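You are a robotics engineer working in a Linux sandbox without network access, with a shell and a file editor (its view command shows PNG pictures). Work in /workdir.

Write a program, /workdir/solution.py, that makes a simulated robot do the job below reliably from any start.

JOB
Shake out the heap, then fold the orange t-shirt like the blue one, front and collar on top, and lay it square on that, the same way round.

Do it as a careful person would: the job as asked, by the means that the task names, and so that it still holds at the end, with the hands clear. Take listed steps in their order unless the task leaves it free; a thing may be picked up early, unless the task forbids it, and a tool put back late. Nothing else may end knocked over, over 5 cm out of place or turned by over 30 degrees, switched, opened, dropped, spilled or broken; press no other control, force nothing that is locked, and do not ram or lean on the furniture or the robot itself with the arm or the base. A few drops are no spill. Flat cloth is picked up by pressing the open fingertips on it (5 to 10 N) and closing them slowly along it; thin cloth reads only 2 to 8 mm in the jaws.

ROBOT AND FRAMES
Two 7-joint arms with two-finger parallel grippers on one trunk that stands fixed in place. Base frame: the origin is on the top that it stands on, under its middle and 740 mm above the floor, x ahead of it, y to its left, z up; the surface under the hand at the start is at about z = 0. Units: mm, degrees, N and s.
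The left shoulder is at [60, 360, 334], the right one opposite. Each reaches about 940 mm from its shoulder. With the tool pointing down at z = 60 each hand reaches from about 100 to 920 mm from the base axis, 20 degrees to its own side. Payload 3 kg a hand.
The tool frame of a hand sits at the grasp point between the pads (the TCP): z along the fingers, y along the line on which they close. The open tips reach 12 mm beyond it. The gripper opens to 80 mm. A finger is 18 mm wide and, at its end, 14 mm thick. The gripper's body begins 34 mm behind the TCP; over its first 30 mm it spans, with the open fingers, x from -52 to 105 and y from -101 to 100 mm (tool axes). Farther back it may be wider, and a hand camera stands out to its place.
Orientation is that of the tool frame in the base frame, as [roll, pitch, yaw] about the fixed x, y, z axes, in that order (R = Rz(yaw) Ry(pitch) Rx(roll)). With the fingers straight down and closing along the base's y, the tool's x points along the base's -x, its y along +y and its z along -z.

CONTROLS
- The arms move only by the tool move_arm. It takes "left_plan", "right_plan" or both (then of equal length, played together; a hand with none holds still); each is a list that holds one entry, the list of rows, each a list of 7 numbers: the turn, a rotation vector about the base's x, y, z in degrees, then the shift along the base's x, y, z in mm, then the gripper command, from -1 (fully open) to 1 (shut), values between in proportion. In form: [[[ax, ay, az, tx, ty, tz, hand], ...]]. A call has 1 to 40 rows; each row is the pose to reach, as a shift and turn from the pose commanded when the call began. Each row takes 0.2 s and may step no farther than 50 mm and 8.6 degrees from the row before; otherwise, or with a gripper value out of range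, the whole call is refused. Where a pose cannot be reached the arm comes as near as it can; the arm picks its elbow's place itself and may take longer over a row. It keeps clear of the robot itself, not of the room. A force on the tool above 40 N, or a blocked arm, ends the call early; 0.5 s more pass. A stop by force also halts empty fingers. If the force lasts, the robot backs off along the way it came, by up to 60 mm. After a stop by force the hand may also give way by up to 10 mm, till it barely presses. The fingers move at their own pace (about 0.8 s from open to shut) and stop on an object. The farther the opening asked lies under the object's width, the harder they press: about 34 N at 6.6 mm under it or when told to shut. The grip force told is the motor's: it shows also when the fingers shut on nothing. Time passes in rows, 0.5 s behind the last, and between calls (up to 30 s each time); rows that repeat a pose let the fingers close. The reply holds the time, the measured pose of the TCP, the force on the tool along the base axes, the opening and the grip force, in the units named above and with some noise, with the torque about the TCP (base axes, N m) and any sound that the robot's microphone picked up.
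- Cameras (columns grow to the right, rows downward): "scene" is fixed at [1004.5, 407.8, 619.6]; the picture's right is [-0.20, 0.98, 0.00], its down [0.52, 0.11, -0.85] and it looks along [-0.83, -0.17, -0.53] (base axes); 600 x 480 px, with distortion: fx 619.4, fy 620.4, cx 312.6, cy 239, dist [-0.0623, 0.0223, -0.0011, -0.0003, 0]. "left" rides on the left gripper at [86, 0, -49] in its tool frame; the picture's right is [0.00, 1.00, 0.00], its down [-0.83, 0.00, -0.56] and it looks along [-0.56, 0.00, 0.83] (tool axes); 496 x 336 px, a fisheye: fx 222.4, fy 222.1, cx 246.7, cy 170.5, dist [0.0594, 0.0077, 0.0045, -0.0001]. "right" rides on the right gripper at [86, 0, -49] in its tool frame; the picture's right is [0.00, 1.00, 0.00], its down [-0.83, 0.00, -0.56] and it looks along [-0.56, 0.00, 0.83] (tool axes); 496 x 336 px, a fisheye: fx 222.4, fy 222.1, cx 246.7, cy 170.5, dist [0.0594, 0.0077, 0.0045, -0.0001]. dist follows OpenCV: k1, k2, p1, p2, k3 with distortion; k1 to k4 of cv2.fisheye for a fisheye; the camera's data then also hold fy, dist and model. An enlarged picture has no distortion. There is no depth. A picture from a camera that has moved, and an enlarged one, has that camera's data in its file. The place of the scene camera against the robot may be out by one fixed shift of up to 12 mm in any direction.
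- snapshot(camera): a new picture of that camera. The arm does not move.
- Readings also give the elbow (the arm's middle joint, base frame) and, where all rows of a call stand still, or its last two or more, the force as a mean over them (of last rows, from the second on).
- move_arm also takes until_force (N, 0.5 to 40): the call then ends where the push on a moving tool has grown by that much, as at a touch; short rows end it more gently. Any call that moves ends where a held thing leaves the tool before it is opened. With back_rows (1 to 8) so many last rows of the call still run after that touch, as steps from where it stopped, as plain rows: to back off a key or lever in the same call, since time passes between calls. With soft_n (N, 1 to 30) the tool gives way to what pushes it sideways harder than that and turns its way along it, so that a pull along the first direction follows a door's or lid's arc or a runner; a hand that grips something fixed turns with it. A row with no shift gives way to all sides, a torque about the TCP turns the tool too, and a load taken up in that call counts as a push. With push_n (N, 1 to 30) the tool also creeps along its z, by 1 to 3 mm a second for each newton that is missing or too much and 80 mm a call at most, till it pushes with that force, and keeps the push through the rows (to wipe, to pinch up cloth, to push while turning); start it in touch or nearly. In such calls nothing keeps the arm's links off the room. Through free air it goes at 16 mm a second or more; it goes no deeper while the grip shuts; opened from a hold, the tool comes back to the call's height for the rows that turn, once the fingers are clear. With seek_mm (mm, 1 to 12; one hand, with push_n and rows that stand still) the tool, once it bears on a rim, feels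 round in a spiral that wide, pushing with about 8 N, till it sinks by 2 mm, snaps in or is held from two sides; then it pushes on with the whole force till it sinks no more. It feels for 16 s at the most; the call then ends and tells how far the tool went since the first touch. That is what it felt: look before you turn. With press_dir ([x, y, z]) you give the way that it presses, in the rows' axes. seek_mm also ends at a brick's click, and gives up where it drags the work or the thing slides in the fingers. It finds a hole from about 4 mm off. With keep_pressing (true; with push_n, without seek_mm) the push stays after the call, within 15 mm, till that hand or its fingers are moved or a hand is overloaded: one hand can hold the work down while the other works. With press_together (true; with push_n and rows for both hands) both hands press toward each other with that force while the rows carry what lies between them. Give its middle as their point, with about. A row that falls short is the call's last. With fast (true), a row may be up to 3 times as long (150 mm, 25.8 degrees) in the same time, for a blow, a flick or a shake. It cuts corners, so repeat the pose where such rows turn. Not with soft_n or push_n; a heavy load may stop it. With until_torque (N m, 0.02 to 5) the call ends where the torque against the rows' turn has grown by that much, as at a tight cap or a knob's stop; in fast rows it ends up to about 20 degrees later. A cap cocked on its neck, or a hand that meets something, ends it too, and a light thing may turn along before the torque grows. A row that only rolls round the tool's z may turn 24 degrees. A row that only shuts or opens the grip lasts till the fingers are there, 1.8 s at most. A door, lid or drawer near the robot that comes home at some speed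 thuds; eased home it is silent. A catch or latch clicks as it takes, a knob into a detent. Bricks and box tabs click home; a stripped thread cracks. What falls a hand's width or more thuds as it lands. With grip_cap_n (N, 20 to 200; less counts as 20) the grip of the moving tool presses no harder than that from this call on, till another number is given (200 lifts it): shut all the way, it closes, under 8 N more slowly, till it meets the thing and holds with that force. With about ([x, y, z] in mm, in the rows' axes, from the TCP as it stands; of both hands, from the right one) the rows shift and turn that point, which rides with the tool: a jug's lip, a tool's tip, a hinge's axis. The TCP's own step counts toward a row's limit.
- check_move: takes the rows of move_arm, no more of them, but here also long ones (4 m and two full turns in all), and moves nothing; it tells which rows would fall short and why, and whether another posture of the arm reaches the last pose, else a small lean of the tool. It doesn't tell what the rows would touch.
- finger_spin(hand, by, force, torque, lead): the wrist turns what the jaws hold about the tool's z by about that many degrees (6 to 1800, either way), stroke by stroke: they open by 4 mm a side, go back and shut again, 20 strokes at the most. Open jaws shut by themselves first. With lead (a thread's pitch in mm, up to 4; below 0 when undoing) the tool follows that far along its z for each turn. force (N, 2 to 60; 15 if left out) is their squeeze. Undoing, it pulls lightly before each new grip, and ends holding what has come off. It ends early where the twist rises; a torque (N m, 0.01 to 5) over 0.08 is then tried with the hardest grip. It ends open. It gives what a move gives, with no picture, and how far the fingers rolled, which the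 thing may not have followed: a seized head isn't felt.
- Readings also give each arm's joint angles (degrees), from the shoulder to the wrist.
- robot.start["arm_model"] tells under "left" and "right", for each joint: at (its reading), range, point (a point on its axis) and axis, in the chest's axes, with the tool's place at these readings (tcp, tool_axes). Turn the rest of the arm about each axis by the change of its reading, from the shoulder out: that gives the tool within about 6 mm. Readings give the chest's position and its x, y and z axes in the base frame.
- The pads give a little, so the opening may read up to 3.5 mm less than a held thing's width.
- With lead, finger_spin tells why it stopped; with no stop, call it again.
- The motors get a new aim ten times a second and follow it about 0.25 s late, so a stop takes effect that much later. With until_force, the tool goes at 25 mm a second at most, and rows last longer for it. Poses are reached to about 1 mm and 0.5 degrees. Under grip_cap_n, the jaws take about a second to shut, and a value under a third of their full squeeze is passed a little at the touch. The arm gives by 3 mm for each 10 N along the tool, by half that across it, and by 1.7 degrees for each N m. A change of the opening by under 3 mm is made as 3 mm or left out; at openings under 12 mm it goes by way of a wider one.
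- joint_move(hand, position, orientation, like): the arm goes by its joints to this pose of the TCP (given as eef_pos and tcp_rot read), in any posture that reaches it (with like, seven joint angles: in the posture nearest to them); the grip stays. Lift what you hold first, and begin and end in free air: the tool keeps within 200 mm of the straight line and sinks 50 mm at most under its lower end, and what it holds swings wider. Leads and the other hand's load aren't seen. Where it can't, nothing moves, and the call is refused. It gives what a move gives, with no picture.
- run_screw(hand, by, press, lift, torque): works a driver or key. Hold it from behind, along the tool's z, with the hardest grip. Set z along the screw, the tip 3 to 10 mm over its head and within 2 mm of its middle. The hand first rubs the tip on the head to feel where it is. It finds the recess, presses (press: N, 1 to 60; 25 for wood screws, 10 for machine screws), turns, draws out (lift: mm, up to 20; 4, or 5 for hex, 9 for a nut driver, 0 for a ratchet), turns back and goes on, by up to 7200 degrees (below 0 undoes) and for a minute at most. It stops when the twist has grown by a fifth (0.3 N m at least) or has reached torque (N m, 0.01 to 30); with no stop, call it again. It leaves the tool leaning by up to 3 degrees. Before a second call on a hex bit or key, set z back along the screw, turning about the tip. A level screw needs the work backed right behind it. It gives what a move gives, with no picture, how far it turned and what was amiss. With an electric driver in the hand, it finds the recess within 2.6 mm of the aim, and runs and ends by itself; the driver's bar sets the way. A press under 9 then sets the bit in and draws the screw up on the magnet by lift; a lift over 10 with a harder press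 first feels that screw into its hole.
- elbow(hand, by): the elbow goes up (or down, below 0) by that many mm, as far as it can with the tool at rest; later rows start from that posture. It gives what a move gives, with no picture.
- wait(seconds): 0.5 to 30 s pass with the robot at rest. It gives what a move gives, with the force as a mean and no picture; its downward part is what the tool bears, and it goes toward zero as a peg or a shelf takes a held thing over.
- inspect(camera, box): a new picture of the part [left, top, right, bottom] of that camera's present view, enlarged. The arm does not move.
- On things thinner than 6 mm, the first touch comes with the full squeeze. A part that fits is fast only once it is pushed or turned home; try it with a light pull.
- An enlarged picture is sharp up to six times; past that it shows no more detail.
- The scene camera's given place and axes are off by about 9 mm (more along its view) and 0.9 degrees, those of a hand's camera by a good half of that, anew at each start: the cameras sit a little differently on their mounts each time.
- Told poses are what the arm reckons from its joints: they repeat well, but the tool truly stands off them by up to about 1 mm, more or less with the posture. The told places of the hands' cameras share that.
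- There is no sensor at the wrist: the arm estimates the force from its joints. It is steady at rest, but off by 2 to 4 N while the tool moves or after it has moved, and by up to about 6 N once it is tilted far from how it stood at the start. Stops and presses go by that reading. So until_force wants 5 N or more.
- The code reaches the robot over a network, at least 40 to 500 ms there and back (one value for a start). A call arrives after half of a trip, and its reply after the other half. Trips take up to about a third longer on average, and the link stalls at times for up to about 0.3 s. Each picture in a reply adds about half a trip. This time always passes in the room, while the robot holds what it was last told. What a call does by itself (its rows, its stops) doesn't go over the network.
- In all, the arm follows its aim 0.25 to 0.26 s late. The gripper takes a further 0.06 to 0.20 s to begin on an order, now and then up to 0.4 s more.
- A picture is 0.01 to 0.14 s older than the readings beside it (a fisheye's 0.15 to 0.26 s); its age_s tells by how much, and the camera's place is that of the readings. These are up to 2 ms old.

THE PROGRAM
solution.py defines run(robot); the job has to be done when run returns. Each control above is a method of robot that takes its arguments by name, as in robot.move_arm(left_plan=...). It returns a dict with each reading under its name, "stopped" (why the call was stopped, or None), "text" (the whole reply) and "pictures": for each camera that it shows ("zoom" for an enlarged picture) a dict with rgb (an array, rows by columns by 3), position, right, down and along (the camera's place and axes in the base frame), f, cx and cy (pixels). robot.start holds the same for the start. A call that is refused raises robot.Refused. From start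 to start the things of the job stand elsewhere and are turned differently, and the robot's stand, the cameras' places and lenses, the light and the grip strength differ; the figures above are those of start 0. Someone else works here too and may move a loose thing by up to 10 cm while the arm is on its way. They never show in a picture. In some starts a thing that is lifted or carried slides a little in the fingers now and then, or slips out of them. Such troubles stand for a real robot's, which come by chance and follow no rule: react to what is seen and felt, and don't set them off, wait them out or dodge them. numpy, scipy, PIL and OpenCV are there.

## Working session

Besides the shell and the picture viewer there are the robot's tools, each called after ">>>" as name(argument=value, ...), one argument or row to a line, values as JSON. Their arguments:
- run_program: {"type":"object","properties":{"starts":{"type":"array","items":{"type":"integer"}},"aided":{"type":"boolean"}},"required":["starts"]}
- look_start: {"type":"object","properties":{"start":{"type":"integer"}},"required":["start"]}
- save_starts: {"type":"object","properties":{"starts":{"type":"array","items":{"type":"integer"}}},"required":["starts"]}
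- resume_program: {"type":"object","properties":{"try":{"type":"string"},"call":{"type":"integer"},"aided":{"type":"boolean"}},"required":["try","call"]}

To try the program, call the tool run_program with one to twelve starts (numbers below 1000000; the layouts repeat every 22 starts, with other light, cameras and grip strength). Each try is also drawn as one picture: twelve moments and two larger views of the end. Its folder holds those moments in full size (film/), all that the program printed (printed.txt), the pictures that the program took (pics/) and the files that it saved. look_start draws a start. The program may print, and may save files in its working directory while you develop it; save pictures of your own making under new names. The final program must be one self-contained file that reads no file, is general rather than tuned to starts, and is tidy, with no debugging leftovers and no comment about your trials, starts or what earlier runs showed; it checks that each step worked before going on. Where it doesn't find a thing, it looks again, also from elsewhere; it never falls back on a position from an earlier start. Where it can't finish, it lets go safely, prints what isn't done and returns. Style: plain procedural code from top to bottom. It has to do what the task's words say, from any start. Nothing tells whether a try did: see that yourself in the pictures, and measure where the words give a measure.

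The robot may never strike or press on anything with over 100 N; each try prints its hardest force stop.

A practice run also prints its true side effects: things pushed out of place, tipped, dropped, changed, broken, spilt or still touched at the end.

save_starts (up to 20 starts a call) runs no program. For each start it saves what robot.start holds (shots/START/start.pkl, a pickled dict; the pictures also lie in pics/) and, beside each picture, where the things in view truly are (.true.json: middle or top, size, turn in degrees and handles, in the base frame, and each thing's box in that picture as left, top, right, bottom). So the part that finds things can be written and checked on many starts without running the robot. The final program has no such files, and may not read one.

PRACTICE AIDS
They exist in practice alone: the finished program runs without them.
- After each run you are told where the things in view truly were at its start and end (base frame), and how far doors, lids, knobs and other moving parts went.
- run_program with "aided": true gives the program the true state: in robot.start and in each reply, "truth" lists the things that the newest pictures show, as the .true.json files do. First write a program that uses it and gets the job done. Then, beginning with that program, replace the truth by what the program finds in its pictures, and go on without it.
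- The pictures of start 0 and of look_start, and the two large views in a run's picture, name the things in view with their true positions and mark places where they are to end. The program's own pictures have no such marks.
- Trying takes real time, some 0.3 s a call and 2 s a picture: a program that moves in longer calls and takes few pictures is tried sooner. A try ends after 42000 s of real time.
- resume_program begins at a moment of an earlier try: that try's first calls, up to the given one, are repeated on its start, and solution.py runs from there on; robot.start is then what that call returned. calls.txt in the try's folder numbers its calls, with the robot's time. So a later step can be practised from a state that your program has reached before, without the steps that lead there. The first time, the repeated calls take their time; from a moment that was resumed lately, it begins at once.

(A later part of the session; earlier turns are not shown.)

View /tmp/m.png

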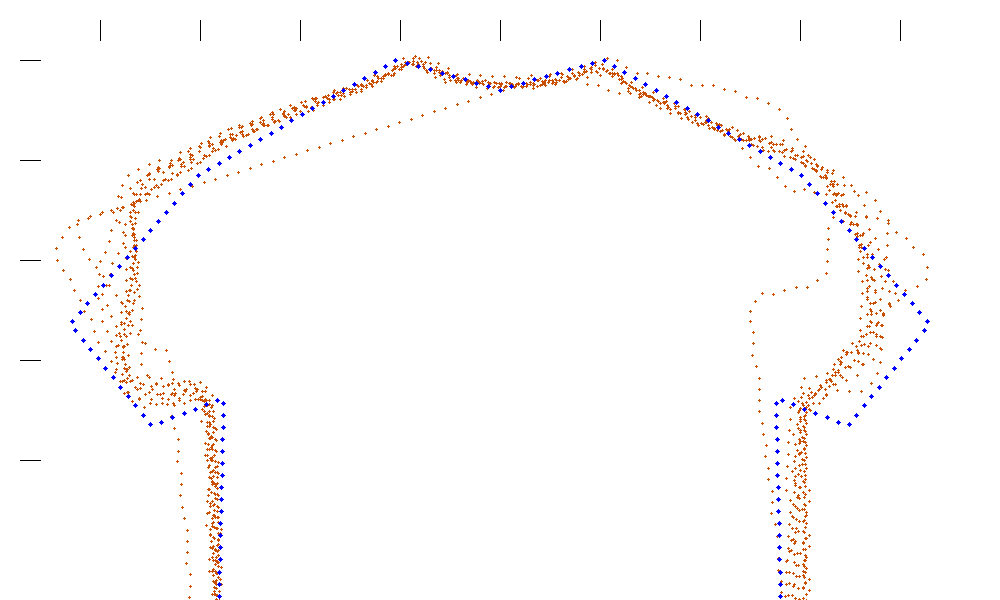

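```bash
cd /workdir; ls; ls dev dev/parts; cat build.sh; wc -l dev/parts/*
```

```text
__pycache__
brief.sh
build.sh
bystep.py
dev
last.sh
lib0.py
mockall.sh
pics
pilemove.py
runs
sheet.py
shots
show.sh
show2.sh
solution.py
start0
xs.py
dev:
base.py
c5.py
c6.py
cal.py
cal2.py
core.py
core_v1.py
dry.py
e1.py
e10.py
e11.py
e12.py
e13.py
e2.py
e3.py
e4.py
e5.py
e6.py
e7.py
e8.py
e9.py
ed.py
f1.py
f2.py
flib.py
g1.py
g2.py
g3.py
g4.py
hooks.py
hooks_v1.py
kin.py
mock.py
mock2.py
parts
parts_v1
pile.py
scenes.pkl
t1.py
tab.py
tab2.py
x1.py
xlib.py

dev/parts:
1_head.py
2_arms.py
3_sight.py
4_cloth.py
5_spread.py
6_fold.py
#!/bin/bash
cd /workdir; cat dev/parts/[1-6]_*.py > dev/core.py; cat dev/core.py dev/hooks.py "$@" > solution.py; python3 -m py_compile solution.py && wc -l dev/core.py
  103 dev/parts/1_head.py
  147 dev/parts/2_arms.py
  339 dev/parts/3_sight.py
  117 dev/parts/4_cloth.py
  223 dev/parts/5_spread.py
  193 dev/parts/6_fold.py
 1122 total
```

```bash
cd /workdir; cat dev/parts/1_head.py dev/parts/2_*.py
```

```text
"""Shakes out the orange t-shirt, folds it like the blue one and lays it square on that.

The shirt is hung from a tip, spread by two ends, then laid face down by its hem. Its sleeves are
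folded in, it is lifted by the shoulders and laid onto the pile in an S, front and collar on top.
Every step is chosen from a new picture, so a step that failed is simply done again.

Places on the table are complex numbers, x + iy in mm. A frame is a pair (origin, direction).
A pose of a hand is [x, y, z, yaw, tilt, opening, roll]: at yaw 0 the fingers point down and close
along y, tilt lowers the camera's side and roll leans the fingers along the line on which they close.
"""
import cv2
import numpy as np
from scipy.optimize import least_squares
from scipy.spatial import ConvexHull
from scipy.spatial.transform import Rotation

HANDS = ("left", "right")
SIDE = {"left": 1, "right": -1}
SHOULDER = {"left": 60 + 360j, "right": 60 - 360j}
SHOULDER_Z, UPPER_ARM, FOREARM = 334, 327, 393
CAMERA = np.array([86.0, 0, -49])
PARK = {h: np.array([430, 400 * SIDE[h], 320, -45 * SIDE[h], 0, 80.0, 0]) for h in HANDS}
# Balls (x, y, z, radius) that enclose a hand, in its tool frame, and the trunk, in the base frame.
HAND_BALLS = np.array([[0, y, -68, 36] for y in (-70, -35, 0, 35, 70)]
                      + [[0, 0, z, r] for z, r in ((-120, 50), (-165, 52), (-207, 58), (-245, 52))]
                      + [[86, 0, -52, 27], [0, 30, -15, 20], [0, -30, -15, 20]], float)
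TRUNK_BALLS = np.array([[0, 0, z, 55 if z < 160 else 25] for z in range(30, 800, 55)], float)
UNDERSIDE = np.array([[x, y, -34] for x in (-25, 25) for y in (-90, 90)] + [[100, 0, -34]], float)

# Half outlines: the real part runs toward the collar, the imaginary part to the side.
SHIRT = [-15, 52j, -58 + 151j, -132 + 215j, -183 + 174j, -169 + 138j, -372 + 143j]
FOLDED = [87, 94 + 43j, 64 + 84j, -84 + 77j, -95]
COLLAR = np.array([70 - 50j, 55 - 39j, 44 - 25j, 38, 44 + 25j, 55 + 39j, 70 + 50j])
HEM_CORNER, PRINT_SPOT = -372 + 143j, -145
FOLD_LINE = 86
ROUNDS = 24

CELL = 2.5
GRID = np.arange(-100, 950, CELL)[:, None] + 1j * np.arange(-850, 850, CELL)

now = {}
scene = {}


# ---------------------------------------------------------------- plane geometry

def unit(v):
    return v / (np.abs(v) + 1e-9)


def heading(degrees):
    return np.exp(1j * np.radians(degrees))


def pair_angle(v):
    """Direction of v in degrees, counted so that 90 (from the right hand to the left) is the middle."""
    return (np.angle(v, deg=True) + 90) % 360 - 90


def over(x):
    return np.maximum(x, 0)


def place(frame, local):
    return frame[0] + frame[1] * local


def local(frame, p):
    return (p - frame[0]) / frame[1]


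def in_space(p, z):
    return np.stack(np.broadcast_arrays(np.real(p), np.imag(p), z), -1)


def flat(xy):
    return xy[..., 0] + 1j * xy[..., 1]


def mirrored(half):
    half = np.array(half, complex)
    return np.r_[half, half[half.imag > 0][::-1].conj()]


def convex_sides(corners):
    sides = ConvexHull(np.c_[corners.real, corners.imag]).equations
    return flat(sides), -sides[:, 2]


def outside(sides, p):
    """How far p lies outside a convex shape (below 0: inside)."""
    return ((np.asarray(p)[..., None] * sides[0].conj()).real - sides[1]).max(-1)


def off_pile(p):
    return outside(convex_sides(place(scene["pile"], mirrored(FOLDED))), p)


def height(p, slope=45):
    """Height of what cloth at p lies on; beside the pile it slopes down to the table."""
    return scene["pile_top"] * np.clip(1 - off_pile(p) / slope, 0, 1)


# ---------------------------------------------------------------- the arms

def pose(p, z, yaw, tilt, opening):
    return np.stack(np.broadcast_arrays(np.real(p), np.imag(p), z, yaw, tilt, opening, 0), -1).astype(float)


def tool_axes(poses):
    yaw, tilt, roll = heading(poses[..., 3]), heading(poses[..., 4]), heading(poses[..., 6:])
    axes = (in_space(yaw * tilt.imag, -tilt.real) + 1j * in_space(1j * yaw, 0)) / roll
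    return np.stack([in_space(-yaw * tilt.real, -tilt.imag), axes.imag, axes.real], -2)


def length(v):
    return np.linalg.norm(v, axis=-1, keepdims=True) + 1e-9


def across(v, axis):
    v = v - (v * axis).sum(-1, keepdims=True) * axis
    return v / length(v)


def wrist(h, poses):
    """The wrist's middle, as seen from the shoulder."""
    fingers = tool_axes(poses)[..., 2, :]
    flange = poses[..., :3] - 210 * fingers - in_space(SHOULDER[h], SHOULDER_Z)
    return flange - 88 * across(flange, fingers)


def leaned(h, poses):
    """The poses, leaning just enough to keep the wrist off its shoulder; near the table they only tilt."""
    lean = np.arange(0, 61, 3) * (unit(SHOULDER[h] - flat(poses)) / heading(poses[..., 3]))[..., None]
    tried, tilt, free = np.repeat(poses[..., None, :], 21, -2), poses[..., 4:5], over(poses[..., 2:3] - 75) / 3.3
    tried[..., 4] = np.clip(tilt + lean.real, np.minimum(tilt, -22 - free), np.maximum(tilt, 12 + free))
    tried[..., 6] = np.clip(poses[..., 6:] + lean.imag, -free, free)
    best = np.minimum(length(wrist(h, tried)), 228).argmax(-2)
    return np.take_along_axis(tried, best[..., None], -2)[..., 0, :]


def arm_balls(h, poses):
    w = wrist(h, poses)
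    reach = length(w)
    along = (UPPER_ARM**2 + reach**2 - FOREARM**2) / (2 * reach)
    elbow = w / reach * along + across(np.eye(3)[2], w / reach) * np.sqrt(over(UPPER_ARM**2 - along**2))
    links = [elbow + (w - elbow) * k for k in np.linspace(0, 1, 6)] + [elbow * k for k in (0, 0.35, 0.7)]
    links += [0 * w - [0, 0, down] for down in (90, 180, 270)]
    centres = np.concatenate([poses[..., None, :3] + HAND_BALLS[:, :3] @ tool_axes(poses),
                              np.stack(links, -2) + in_space(SHOULDER[h], SHOULDER_Z)], -2)
    return centres, np.r_[HAND_BALLS[:, 3], [66] * 9, 80, 80, 90]


def clearance(a, b):
    apart = np.linalg.norm(a[0][..., :, None, :] - b[0][..., None, :, :], axis=-1)
    return (apart - a[1][:, None] - b[1]).min((-1, -2))


def room(poses, others=PARK):
    """The least margin, in mm, of these poses to the arms' limits, the trunk, the pile and each other."""
    poses = {h: leaned(h, p) for h, p in poses.items()}
    balls = {h: arm_balls(h, poses.get(h, others[h])) for h in HANDS}
    margins = [clearance(balls["left"], balls["right"])]
    for h, p in poses.items():
        reach = length(wrist(h, p))[..., 0]
        twist = SIDE[h] * (np.angle(flat(p) - SHOULDER[h], deg=True) - p[..., 3]) - 45
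        margins += [2 * (reach - 212), 708 - reach, 3 * (158 - abs(twist)),
                    clearance(balls[h], (TRUNK_BALLS[:, :3], TRUNK_BALLS[:, 3])) - 8]
        if "pile" in scene:
            low = p[..., None, :3] + UNDERSIDE @ tool_axes(p)
            margins.append(10 * (low[..., 2] - height(flat(low), 5)).min(-1))
    return np.min(np.broadcast_arrays(*margins), 0)


def note(reply):
    now["reply"] = reply
    for h in HANDS:
        now["turn", h] = Rotation.from_euler("xyz", reply[h + "_tcp_rot"], degrees=True)
        side, closing, fingers = now["turn", h].as_matrix().T
        middle = -90 * SIDE[h]
        yaw = (np.angle(-flat(side), deg=True) - middle + 180) % 360 - 180 + middle
        tilt, roll = np.degrees([-np.arcsin(side[2]), np.arctan2(closing[2], -fingers[2])])
        now[h] = np.array([*reply[h + "_eef_pos"], yaw, tilt, now[h][5] if h in now else 80, roll])


def rows_through(ways, speed):
    """Rows from the present poses through the waypoints, in steps of at most speed mm."""
    stops = {h: np.vstack([now[h], way]) for h, way in ways.items()}
    legs = np.array([np.diff(s, axis=0) for s in stops.values()])
    need = np.maximum(length(legs[..., :3]) / speed, length(legs[..., [3, 4, 6]]) / (speed / 6.5))
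    counts = np.ceil(need.max(0)[:, 0]).astype(int)
    rows = {}
    for h, s in stops.items():
        rows[h] = np.vstack([np.linspace(a, b, n + 1)[1:] for a, b, n in zip(s, s[1:], counts)])
        rows[h][:, 5] = np.repeat(s[1:, 5], counts)
    return rows


def go(ways, speed=45, **options):
    """Moves the hands through their waypoints; raises RuntimeError where that does not come off."""
    rows = rows_through({h: leaned(h, np.array(way, ndmin=2)) for h, way in ways.items()}, speed)
    if room(rows, now).min() < min(-6, room({h: now[h] for h in rows}, now) - 1):
        raise RuntimeError("no room for the move")
    for first in range(0, len(next(iter(rows.values()))), 40):
        part = {h: r[first:first + 40] for h, r in rows.items()}
        plans = {}
        for h, r in part.items():
            turns = Rotation.from_matrix(tool_axes(r).transpose(0, 2, 1)) * now["turn", h].inv()
            plan = np.c_[turns.as_rotvec(degrees=True), r[:, :3] - now[h][:3], 1 - r[:, 5] / 40]
            plans[h + "_plan"] = [plan.tolist()]
        note(now["robot"].move_arm(**plans, **options, fast=speed > 50))
        for h, r in part.items():
            now[h][5] = r[-1, 5]
        if now["reply"]["stopped"]:
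            raise RuntimeError(now["reply"]["stopped"])
        if any(abs(flat(now[h]) - flat(r[-1])) > 12 for h, r in part.items()):
            raise RuntimeError("a hand fell short")


def arc(h, start, goal):
    """Waypoints round the arm's own shoulder, well above the table."""
    way = np.linspace(start, goal, 2 + int(length((goal - start)[:4])[0] / 90))
    ends = flat(np.array([start, goal])) - SHOULDER[h]
    radius = np.maximum(np.linspace(*abs(ends), len(way)), 320)
    p = SHOULDER[h] + radius * np.exp(1j * np.linspace(*np.angle(ends), len(way)))
    return np.vstack([pose(p, np.maximum(way[:, 2], 170), way[:, 3], way[:, 4], goal[5])[1:-1], goal])


def travel(goals):
    """Takes the empty hands to these poses, together or one after the other. A hand with none parks."""
    goals = {h: leaned(h, goals.get(h, PARK[h])) for h in HANDS}
    ways = {h: arc(h, now[h], goals[h]) for h in HANDS if length((goals[h] - now[h])[:5]) > 8}
    if not ways:
        return
    count = max(map(len, ways.values()))
    together = {h: np.array([np.interp(np.linspace(0, len(w), count + 1)[1:], range(len(w) + 1), column)
                             for column in np.vstack([now[h], w]).T]).T for h, w in ways.items()}
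    if room(together, now).min() > 5:
        return go(together, 120)
    for first, second in (HANDS, HANDS[::-1]):
        if first in ways and room({first: ways[first]}, now).min() > 5:
            if second not in ways or room({second: ways[second]}, goals).min() > 5:
                go({first: ways[first]}, 120)
                return go({second: ways[second]}, 120) if second in ways else None
    for h in sorted(HANDS, key=lambda h: -room({h: arc(h, now[h], PARK[h])}, now).min()):
        go({h: arc(h, now[h], PARK[h])}, 120)
    for h in HANDS:
        go({h: arc(h, now[h], goals[h])}, 120)
```

```bash
cd /workdir; cat dev/parts/3_*.py
```

```text
# ---------------------------------------------------------------- seeing

def camera_axes(picture):
    return np.array([picture["right"], picture["down"], picture["along"]], float).T


def corrected(picture):
    """The picture with its camera's place and axes put right."""
    error, axes = scene["camera_error"][HANDS.index(picture["hand"])], camera_axes(picture)
    right, down, along = (axes @ Rotation.from_rotvec(error[3:], degrees=True).as_matrix()).T
    return {**picture, "position": picture["position"] + axes @ error[:3], "right": right, "down": down, "along": along}


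def from_above(picture, z, grid=GRID):
    """The logarithm of a hand camera's colours at the grid's places; nan where it does not see them."""
    x, y, depth = np.moveaxis((in_space(grid, z) - picture["position"]) @ camera_axes(picture), -1, 0)
    angle = np.arctan2(np.hypot(x, y), depth)
    spread = angle * np.polyval([*picture["dist"][3::-1], 1], angle**2) / (np.hypot(x, y) + 1e-9)
    u, v = picture["cx"] + picture["f"] * x * spread, picture["cy"] + picture["fy"] * y * spread
    rgb = cv2.GaussianBlur(picture["rgb"].astype("f4"), (0, 0), 0.6)
    colours = np.log(cv2.remap(rgb, u.astype("f4"), v.astype("f4"), cv2.INTER_LINEAR) + 4)
    above_fingers = v < picture["cy"] + 60
    colours[~(above_fingers & (v > 1) & (u > 1) & (u < rgb.shape[1] - 2) & (angle < 1.02))] = np.nan
    return colours


def warmth(colours):
    return colours[..., 0] - colours[..., 2]


def redness(colours):
    return colours[..., 0] - 1.5 * colours[..., 1] + 0.5 * colours[..., 2]


def disc(mm):
    return cv2.getStructuringElement(cv2.MORPH_ELLIPSE, (2 * round(mm / CELL) + 1,) * 2)


def grown(mask, mm):
    return cv2.dilate(mask.astype("u1"), disc(mm)) > 0


def cleaned(mask, mm):
    return cv2.morphologyEx(mask.astype("u1"), cv2.MORPH_OPEN, disc(mm)) > 0


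def value_at(image, p):
    cell = (np.asarray(p) - GRID[0, 0]) / CELL
    return image[np.clip(np.rint(cell.real).astype(int), 0, GRID.shape[0] - 1),
                 np.clip(np.rint(cell.imag).astype(int), 0, GRID.shape[1] - 1)]


def area(mask):
    return mask.sum() * CELL**2


def blobs(mask):
    """The mask's separate parts with their holes filled, the largest first."""
    contours = cv2.findContours(mask.astype("u1"), cv2.RETR_EXTERNAL, cv2.CHAIN_APPROX_NONE)[0]
    return [cv2.drawContours(np.zeros(mask.shape, "u1"), [c], 0, 1, -1) > 0
            for c in sorted(contours, key=cv2.contourArea, reverse=True)[:4]]


def even_outline(corners, smooth=1):
    """Points about 6 mm apart along a closed polygon, with their outward normals."""
    corners = np.r_[corners, corners[0]]
    way = np.r_[0, np.cumsum(abs(np.diff(corners)))]
    points = np.interp(np.linspace(0, way[-1], max(int(way[-1] / 6), 8), endpoint=False), way, corners)
    normals = unit(np.roll(points, -smooth) - np.roll(points, smooth)) / 1j
    return points, normals * np.sign((points.conj() * normals).real.sum())


def outline(mask):
    contour = max(cv2.findContours(mask.astype("u1"), cv2.RETR_EXTERNAL, cv2.CHAIN_APPROX_NONE)[0], key=len)
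    points, normals = even_outline(GRID[contour[:, 0, 1], contour[:, 0, 0]], 2)
    return points + normals * CELL / 2, normals


def misfit(edge, model, frame):
    """Distances between seen points (rows) and model points (columns); large where they face apart."""
    facing = (edge[1][:, None] / (model[1] * frame[1])).real
    return abs(edge[0][:, None] - place(frame, model[0])) + 100 * over(0.85 - facing)


def refine(edge, model, frame):
    """Slides and turns the frame till the model lies on the nearest parts of the seen edge."""
    origin, direction = frame
    for reach in (16, 12, 9, 7, 5, 5):
        distances = misfit(edge, model, (origin, direction))
        nearest, weight = distances.argmin(1), np.exp(-(distances.min(1) / reach) ** 2 / 4)
        points, normals = place((origin, direction), model[0][nearest]), model[1][nearest] * direction
        pivot = np.average(points, weights=weight + 1e-9)
        slopes = np.c_[normals.real, normals.imag, (1j * (points - pivot) / normals).real / 100] * weight[:, None]
        gaps = ((edge[0] - points) / normals).real * weight
        x, y, turn = np.linalg.solve(slopes.T @ slopes + 0.3 * np.eye(3), slopes.T @ gaps)
        origin = pivot + x + 1j * y + (origin - pivot) * np.exp(1j * turn / 100)
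        direction = direction * np.exp(1j * turn / 100)
    return origin, direction


def fits(edge, model, directions, count):
    """Frames in which the model lies on much of the seen edge, found by voting."""
    found, middle = [], edge[0].mean()
    for direction in directions:
        i, j = np.nonzero((edge[1][:, None] / (model[1] * direction)).real > 0.96)
        cells = (edge[0][i] - model[0][j] * direction - middle) / 6 + 100 + 100j
        votes = np.histogram2d(cells.real, cells.imag, 200, [[0, 200]] * 2)[0]
        votes = cv2.GaussianBlur(votes, (0, 0), 1)
        x, y = np.unravel_index(votes.argmax(), votes.shape)
        found.append((votes.max(), middle + 6 * (x - 99.5 + 1j * (y - 99.5)), direction))
    peaks = []
    for _, origin, direction in sorted(found, key=lambda f: -f[0]):
        if all(abs(origin - o) + 200 * abs(direction - d) > 60 for o, d in peaks):
            peaks.append((origin, direction))
    return [refine(edge, model, frame) for frame in peaks[:count]]


def matched(edge, model, frame, tolerance=8):
    """For each model point, how well (0 to 1) the seen edge runs through it."""
    return np.exp(-(over(misfit(edge, model, frame).min(0) - 3) / tolerance) ** 2)


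def grain_matches(pictures):
    """Pairs of rays (two picture numbers, two directions in their cameras) that meet the same wood grain."""
    grains = []
    for picture in pictures:
        colours = from_above(picture, 0)
        wood = (warmth(colours) > 0.35) & (redness(colours) < 0.27)
        grey = np.nan_to_num(colours.mean(-1), nan=4)
        grain = cv2.GaussianBlur(grey, (0, 0), 0.5) - cv2.GaussianBlur(grey, (0, 0), 4)
        grain /= np.sqrt(cv2.GaussianBlur(grain**2, (0, 0), 8) + 1e-4)
        wood &= (abs(GRID.real - 380) < 430) & (abs(GRID.imag) < 680)
        grains.append((np.clip(128 + 45 * grain, 0, 255).astype("u1"), ~grown(~wood, 28)))
    pairs = []
    for i, j in zip(*np.triu_indices(len(pictures), 1)):
        both = (grains[i][1] & grains[j][1]).astype("u1")
        spots = cv2.goodFeaturesToTrack(grains[i][0], 150, 0.01, 12, mask=both, blockSize=15)
        for u, v in [] if spots is None else spots[:, 0].astype(int):
            window, patch = grains[j][0][v - 21:v + 22, u - 21:u + 22], grains[i][0][v - 13:v + 14, u - 13:u + 14]
            score = cv2.matchTemplate(window, patch, cv2.TM_CCOEFF_NORMED)
            a, b = np.unravel_index(score.argmax(), score.shape)
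            if score[a, b] < 0.55 or min(a, b) < 1 or max(a, b) > 15:
                continue
            peak = score[a - 1:a + 2, b - 1:b + 2]
            da, db = np.gradient(peak)
            mixed = (da[1, 2] - da[1, 0]) / 2
            bend = [[np.diff(peak[:, 1], 2)[0], mixed], [mixed, np.diff(peak[1], 2)[0]]]
            if np.linalg.eigvalsh(bend).max() < -0.015:
                shift = CELL * flat([a - 8, b - 8] - np.linalg.solve(bend, [da[1, 1], db[1, 1]]))
                rays = [(in_space(p, 0) - pictures[k]["position"]) @ camera_axes(pictures[k])
                        for k, p in ((i, GRID[v, u]), (j, GRID[v, u] + shift))]
                pairs.append([i, j, *rays[0], *rays[1]])
    return np.array(pairs).reshape(-1, 8)


def calibrate(pictures):
    """Finds how the hand cameras sit on their mounts, so that all pictures agree on the table's grain."""
    def disagreement(error, pairs, scale):
        scene["camera_error"] = error.reshape(2, 6)
        views = [corrected(p) for p in pictures]
        places, axes = np.array([v["position"] for v in views]), np.array([camera_axes(v) for v in views])
        hits = []
        for k, ray in ((pairs[:, 0].astype(int), pairs[:, 2:5]), (pairs[:, 1].astype(int), pairs[:, 5:])):
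            ray = np.einsum("nij,nj->ni", axes[k], ray)
            hits.append(places[k, :2] - ray[:, :2] * places[k, 2:] / ray[:, 2:])
        return np.r_[(hits[0] - hits[1]).ravel() / scale, error / np.tile([4, 4, 6, 0.5, 0.5, 0.5], 2)]

    scene["camera_error"] = np.zeros((2, 6))
    for scale in (3, 1):
        pairs = grain_matches([corrected(p) for p in pictures])
        best = least_squares(disagreement, scene["camera_error"].ravel(), loss="cauchy", args=(pairs, scale))
        scene["camera_error"] = best.x.reshape(2, 6)


def median_seen(views):
    """The median over the views that see a place; 0 where none does."""
    views = np.sort(views, 0)
    count = np.isfinite(views).sum(0, keepdims=True)
    middle = [np.take_along_axis(views, k, 0)[0] for k in (over(count - 1) // 2, count // 2)]
    return np.nan_to_num(np.mean(middle, 0))


def find_pile(pictures):
    """Finds the blue shirt, its height from the pictures' parallax and its collar from outline and seam."""
    model, guess = even_outline(mirrored(FOLDED)), 30
    views = [from_above(p, guess) for p in pictures]
    best = (0.6, None)
    for blob in blobs(cleaned(median_seen([warmth(v) for v in views]) < -0.1, 10)):
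        edge = outline(blob)
        for frame in fits(edge, model, heading(np.arange(0, 360, 5)), 1):
            best = max(best, (matched(edge, model, frame).mean(), blob), key=lambda b: b[0])
    if best[1] is None:
        return False
    near = grown(best[1], 25)
    whole = [k for k, v in enumerate(views) if np.isfinite(v[near]).all()
             and 0.85 < area(near & (warmth(v) < -0.1)) / area(best[1]) < 1.2]
    if not whole:
        return False
    slopes, places = [[0, 0, 0.05]], [0.05 * guess]
    for k in whole:
        middle, eye = GRID[near & (warmth(views[k]) < -0.1)].mean(), np.array(pictures[k]["position"])
        lean = (flat(eye) - middle) / (eye[2] - guess)
        slopes += [[1, 0, -lean.real], [0, 1, -lean.imag]]
        places += [(middle - lean * guess).real, (middle - lean * guess).imag]
    x, y, z = np.linalg.lstsq(slopes, places, rcond=None)[0]
    scene["pile_top"] = z + 13
    colours = median_seen([from_above(pictures[k], z + 8) for k in whole])
    edge = outline(blobs(cleaned(near & (warmth(colours) < -0.1), 10))[0])
    grey = cv2.GaussianBlur(colours.mean(-1), (0, 0), 1)

    def likeness(frame):
        seam = value_at(grey, place(frame, COLLAR - 14)) - value_at(grey, place(frame, COLLAR))
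        return matched(edge, model, frame, 4).mean() + 3 * np.median(seam)

    first = fits(edge, model, heading(np.arange(0, 360, 5)), 1)[0]
    scene["pile"] = max((refine(edge, model, (x + 1j * y, first[1] * 1j**k)) for k in range(4)), key=likeness)
    return True


def find_table(pictures):
    """Finds the table's four edges. One that does not show clearly is put just beyond what stands on it."""
    slopes = []
    for colours in (from_above(p, 0) for p in pictures):
        tints = cv2.GaussianBlur(np.dstack([warmth(colours), 2 * redness(colours), colours.mean(-1) / 2]), (0, 0), 1.3)
        slopes.append(np.gradient(tints, CELL, axis=(0, 1)))
    slope = flat(np.moveaxis(median_seen(slopes), 0, -1))
    strength = length(abs(slope))[..., 0]
    steep = strength > 0.002
    weight = np.minimum(strength[steep] / 0.006, 1) * CELL**2 / 12
    slope, points = slope[steep] / strength[steep][:, None], GRID[steep]
    standing = np.r_[list(SHOULDER.values()), place(scene["pile"], mirrored(FOLDED))]

    def edge_toward(normal):
        nearest = (standing / normal).real.max()
        beyond = (points / normal).real - nearest
        square_on = ((slope / normal).real ** 2).sum(1) ** 2
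        lengths = np.bincount((beyond[beyond > 0] / 4).astype(int), (weight * square_on)[beyond > 0], 400)
        lengths = np.convolve(lengths, np.ones(3), "same") - np.convolve(lengths, np.ones(21) / 7, "same")
        return lengths.max(), nearest + (4 * lengths.argmax() + 2 if lengths.max() > 280 else 45)

    def sides(angle):
        return np.array([edge_toward(heading(angle) * 1j**k) for k in range(4)])

    angle = max(np.arange(0, 90, 1.5), key=lambda a: sides(a)[:, 0].sum())
    angle = max(angle + np.arange(-1, 1.1, 0.5), key=lambda a: sides(a)[:, 0].sum())
    scene["table"] = heading(angle) * 1j ** np.arange(4), sides(angle)[:, 1]


def follow_pile(pictures):
    """Keeps the pile's place up to date from as much of its edge as shows."""
    points, normals = [], []
    for picture in pictures:
        colours = from_above(picture, scene["pile_top"] - 5)
        blue = cleaned((warmth(colours) < -0.1) & (abs(GRID - scene["pile"][0]) < 260), 5)
        blue &= outside(scene["table"], GRID) < 20
        for blob in blobs(blue):
            p, n = outline(blob)
            beside = value_at(colours, p + 9 * n)
            free = (redness(beside) < scene["wood"] + 0.1) & (warmth(beside) > 0.5) & (area(blob) > 1500)
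            points, normals = np.r_[points, p[free]], np.r_[normals, n[free]]
    if len(points) > 40:
        edge, model = (points, normals), even_outline(mirrored(FOLDED))
        frames = fits(edge, model, scene["pile"][1] * heading(np.arange(-40, 41, 5)), 1)
        frames.append(refine(edge, model, scene["pile"]))
        shares = [matched(edge, model, frame, 4).mean() for frame in frames]
        if max(shares) > 0.45:
            scene["pile"] = frames[int(shares[1] > shares[0] - 0.1)]


def find_shirt(colours):
    """What a view from above shows of the orange shirt, or None."""
    on_table = (outside(scene["table"], GRID) < -3) & (abs(GRID) > 70)
    for h in HANDS:
        on_table &= abs(GRID - SHOULDER[h]) > 105
    red, warm = (cv2.GaussianBlur(tint(colours), (0, 0), 0.7) for tint in (redness, warmth))
    wood = on_table & (warm > 0.5) & (red < 0.27)
    if area(wood) < 5000:
        return None
    scene["wood"] = np.median(red[wood])
    orange = cleaned(on_table & (red > scene["wood"] + 0.125) & (warm > red + 0.33), 2.5)
    parts = blobs(orange)
    if not parts or area(parts[0]) < 4000:
        return None
    pale = cleaned((warm < 0.55) & (warm > -0.05) & ~grown(warm < -0.2, 8), 4)
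    near = grown(parts[0], 40)
    pale &= near & (outside(convex_sides(GRID[orange & near]), GRID) < 0)
    mask = blobs(orange | grown(pale, 4))[0]
    return {"mask": mask, "edge": outline(mask), "print": GRID[pale & mask], "middle": GRID[mask].mean(),
            "whole": np.isfinite(red[grown(mask, 10)]).all()}


def eye(p, z, yaw, tilt=-22):
    """The pose that puts a hand's camera at this place."""
    poses = pose(p, z, yaw, tilt, 80)
    poses[..., :3] -= CAMERA @ tool_axes(poses)
    return poses


def snap(hands):
    now["robot"].wait(seconds=0.5)
    return [{**now["robot"].snapshot(camera=h)["pictures"][h], "hand": h} for h in hands]


def survey(turn=0):
    """Looks over the whole table from six places; gives the middle of the orange shirt, or None."""
    pictures = []
    for p, z, yaw, tilt in ((400 + 200j, 620, 0, -22), (430 + 400j, 500, -80, -22), (520 + 230j, 520, -165, -30)):
        travel({h: eye(p.real + 1j * SIDE[h] * (p.imag + 2 * turn), z, SIDE[h] * (yaw + turn), tilt) for h in HANDS})
        pictures += snap(HANDS)
    calibrate(pictures)
    pictures = [corrected(p) for p in pictures]
    if not find_pile(pictures):
        return None
    find_table(pictures)
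    colours = median_seen([from_above(p, 4) for p in pictures])
    shirt = find_shirt(colours)
    return shirt and shirt["middle"]


def look(p):
    """Looks down on the shirt that is thought to lie at p; looks again till all of it is in view."""
    shirt = None
    for z in (540, 580, 620):
        choices = []
        for h in HANDS:
            poses = eye(p, z, -90 * SIDE[h] + np.arange(-120, 121, 15), -22)
            effort = abs(poses[:, 3] - now[h][3]) + abs(p - SHOULDER[h]) - 30 * np.minimum(room({h: poses}), 25)
            choices.append((effort.min(), h, poses[effort.argmin()]))
        _, h, goal = min(choices, key=lambda c: c[0])
        travel({h: goal})
        picture = corrected(snap([h])[0])
        follow_pile([picture])
        shirt = find_shirt(from_above(picture, height(GRID) + 4))
        if shirt and shirt["whole"]:
            break
        p = shirt["middle"] if shirt else p
    return shirt
```

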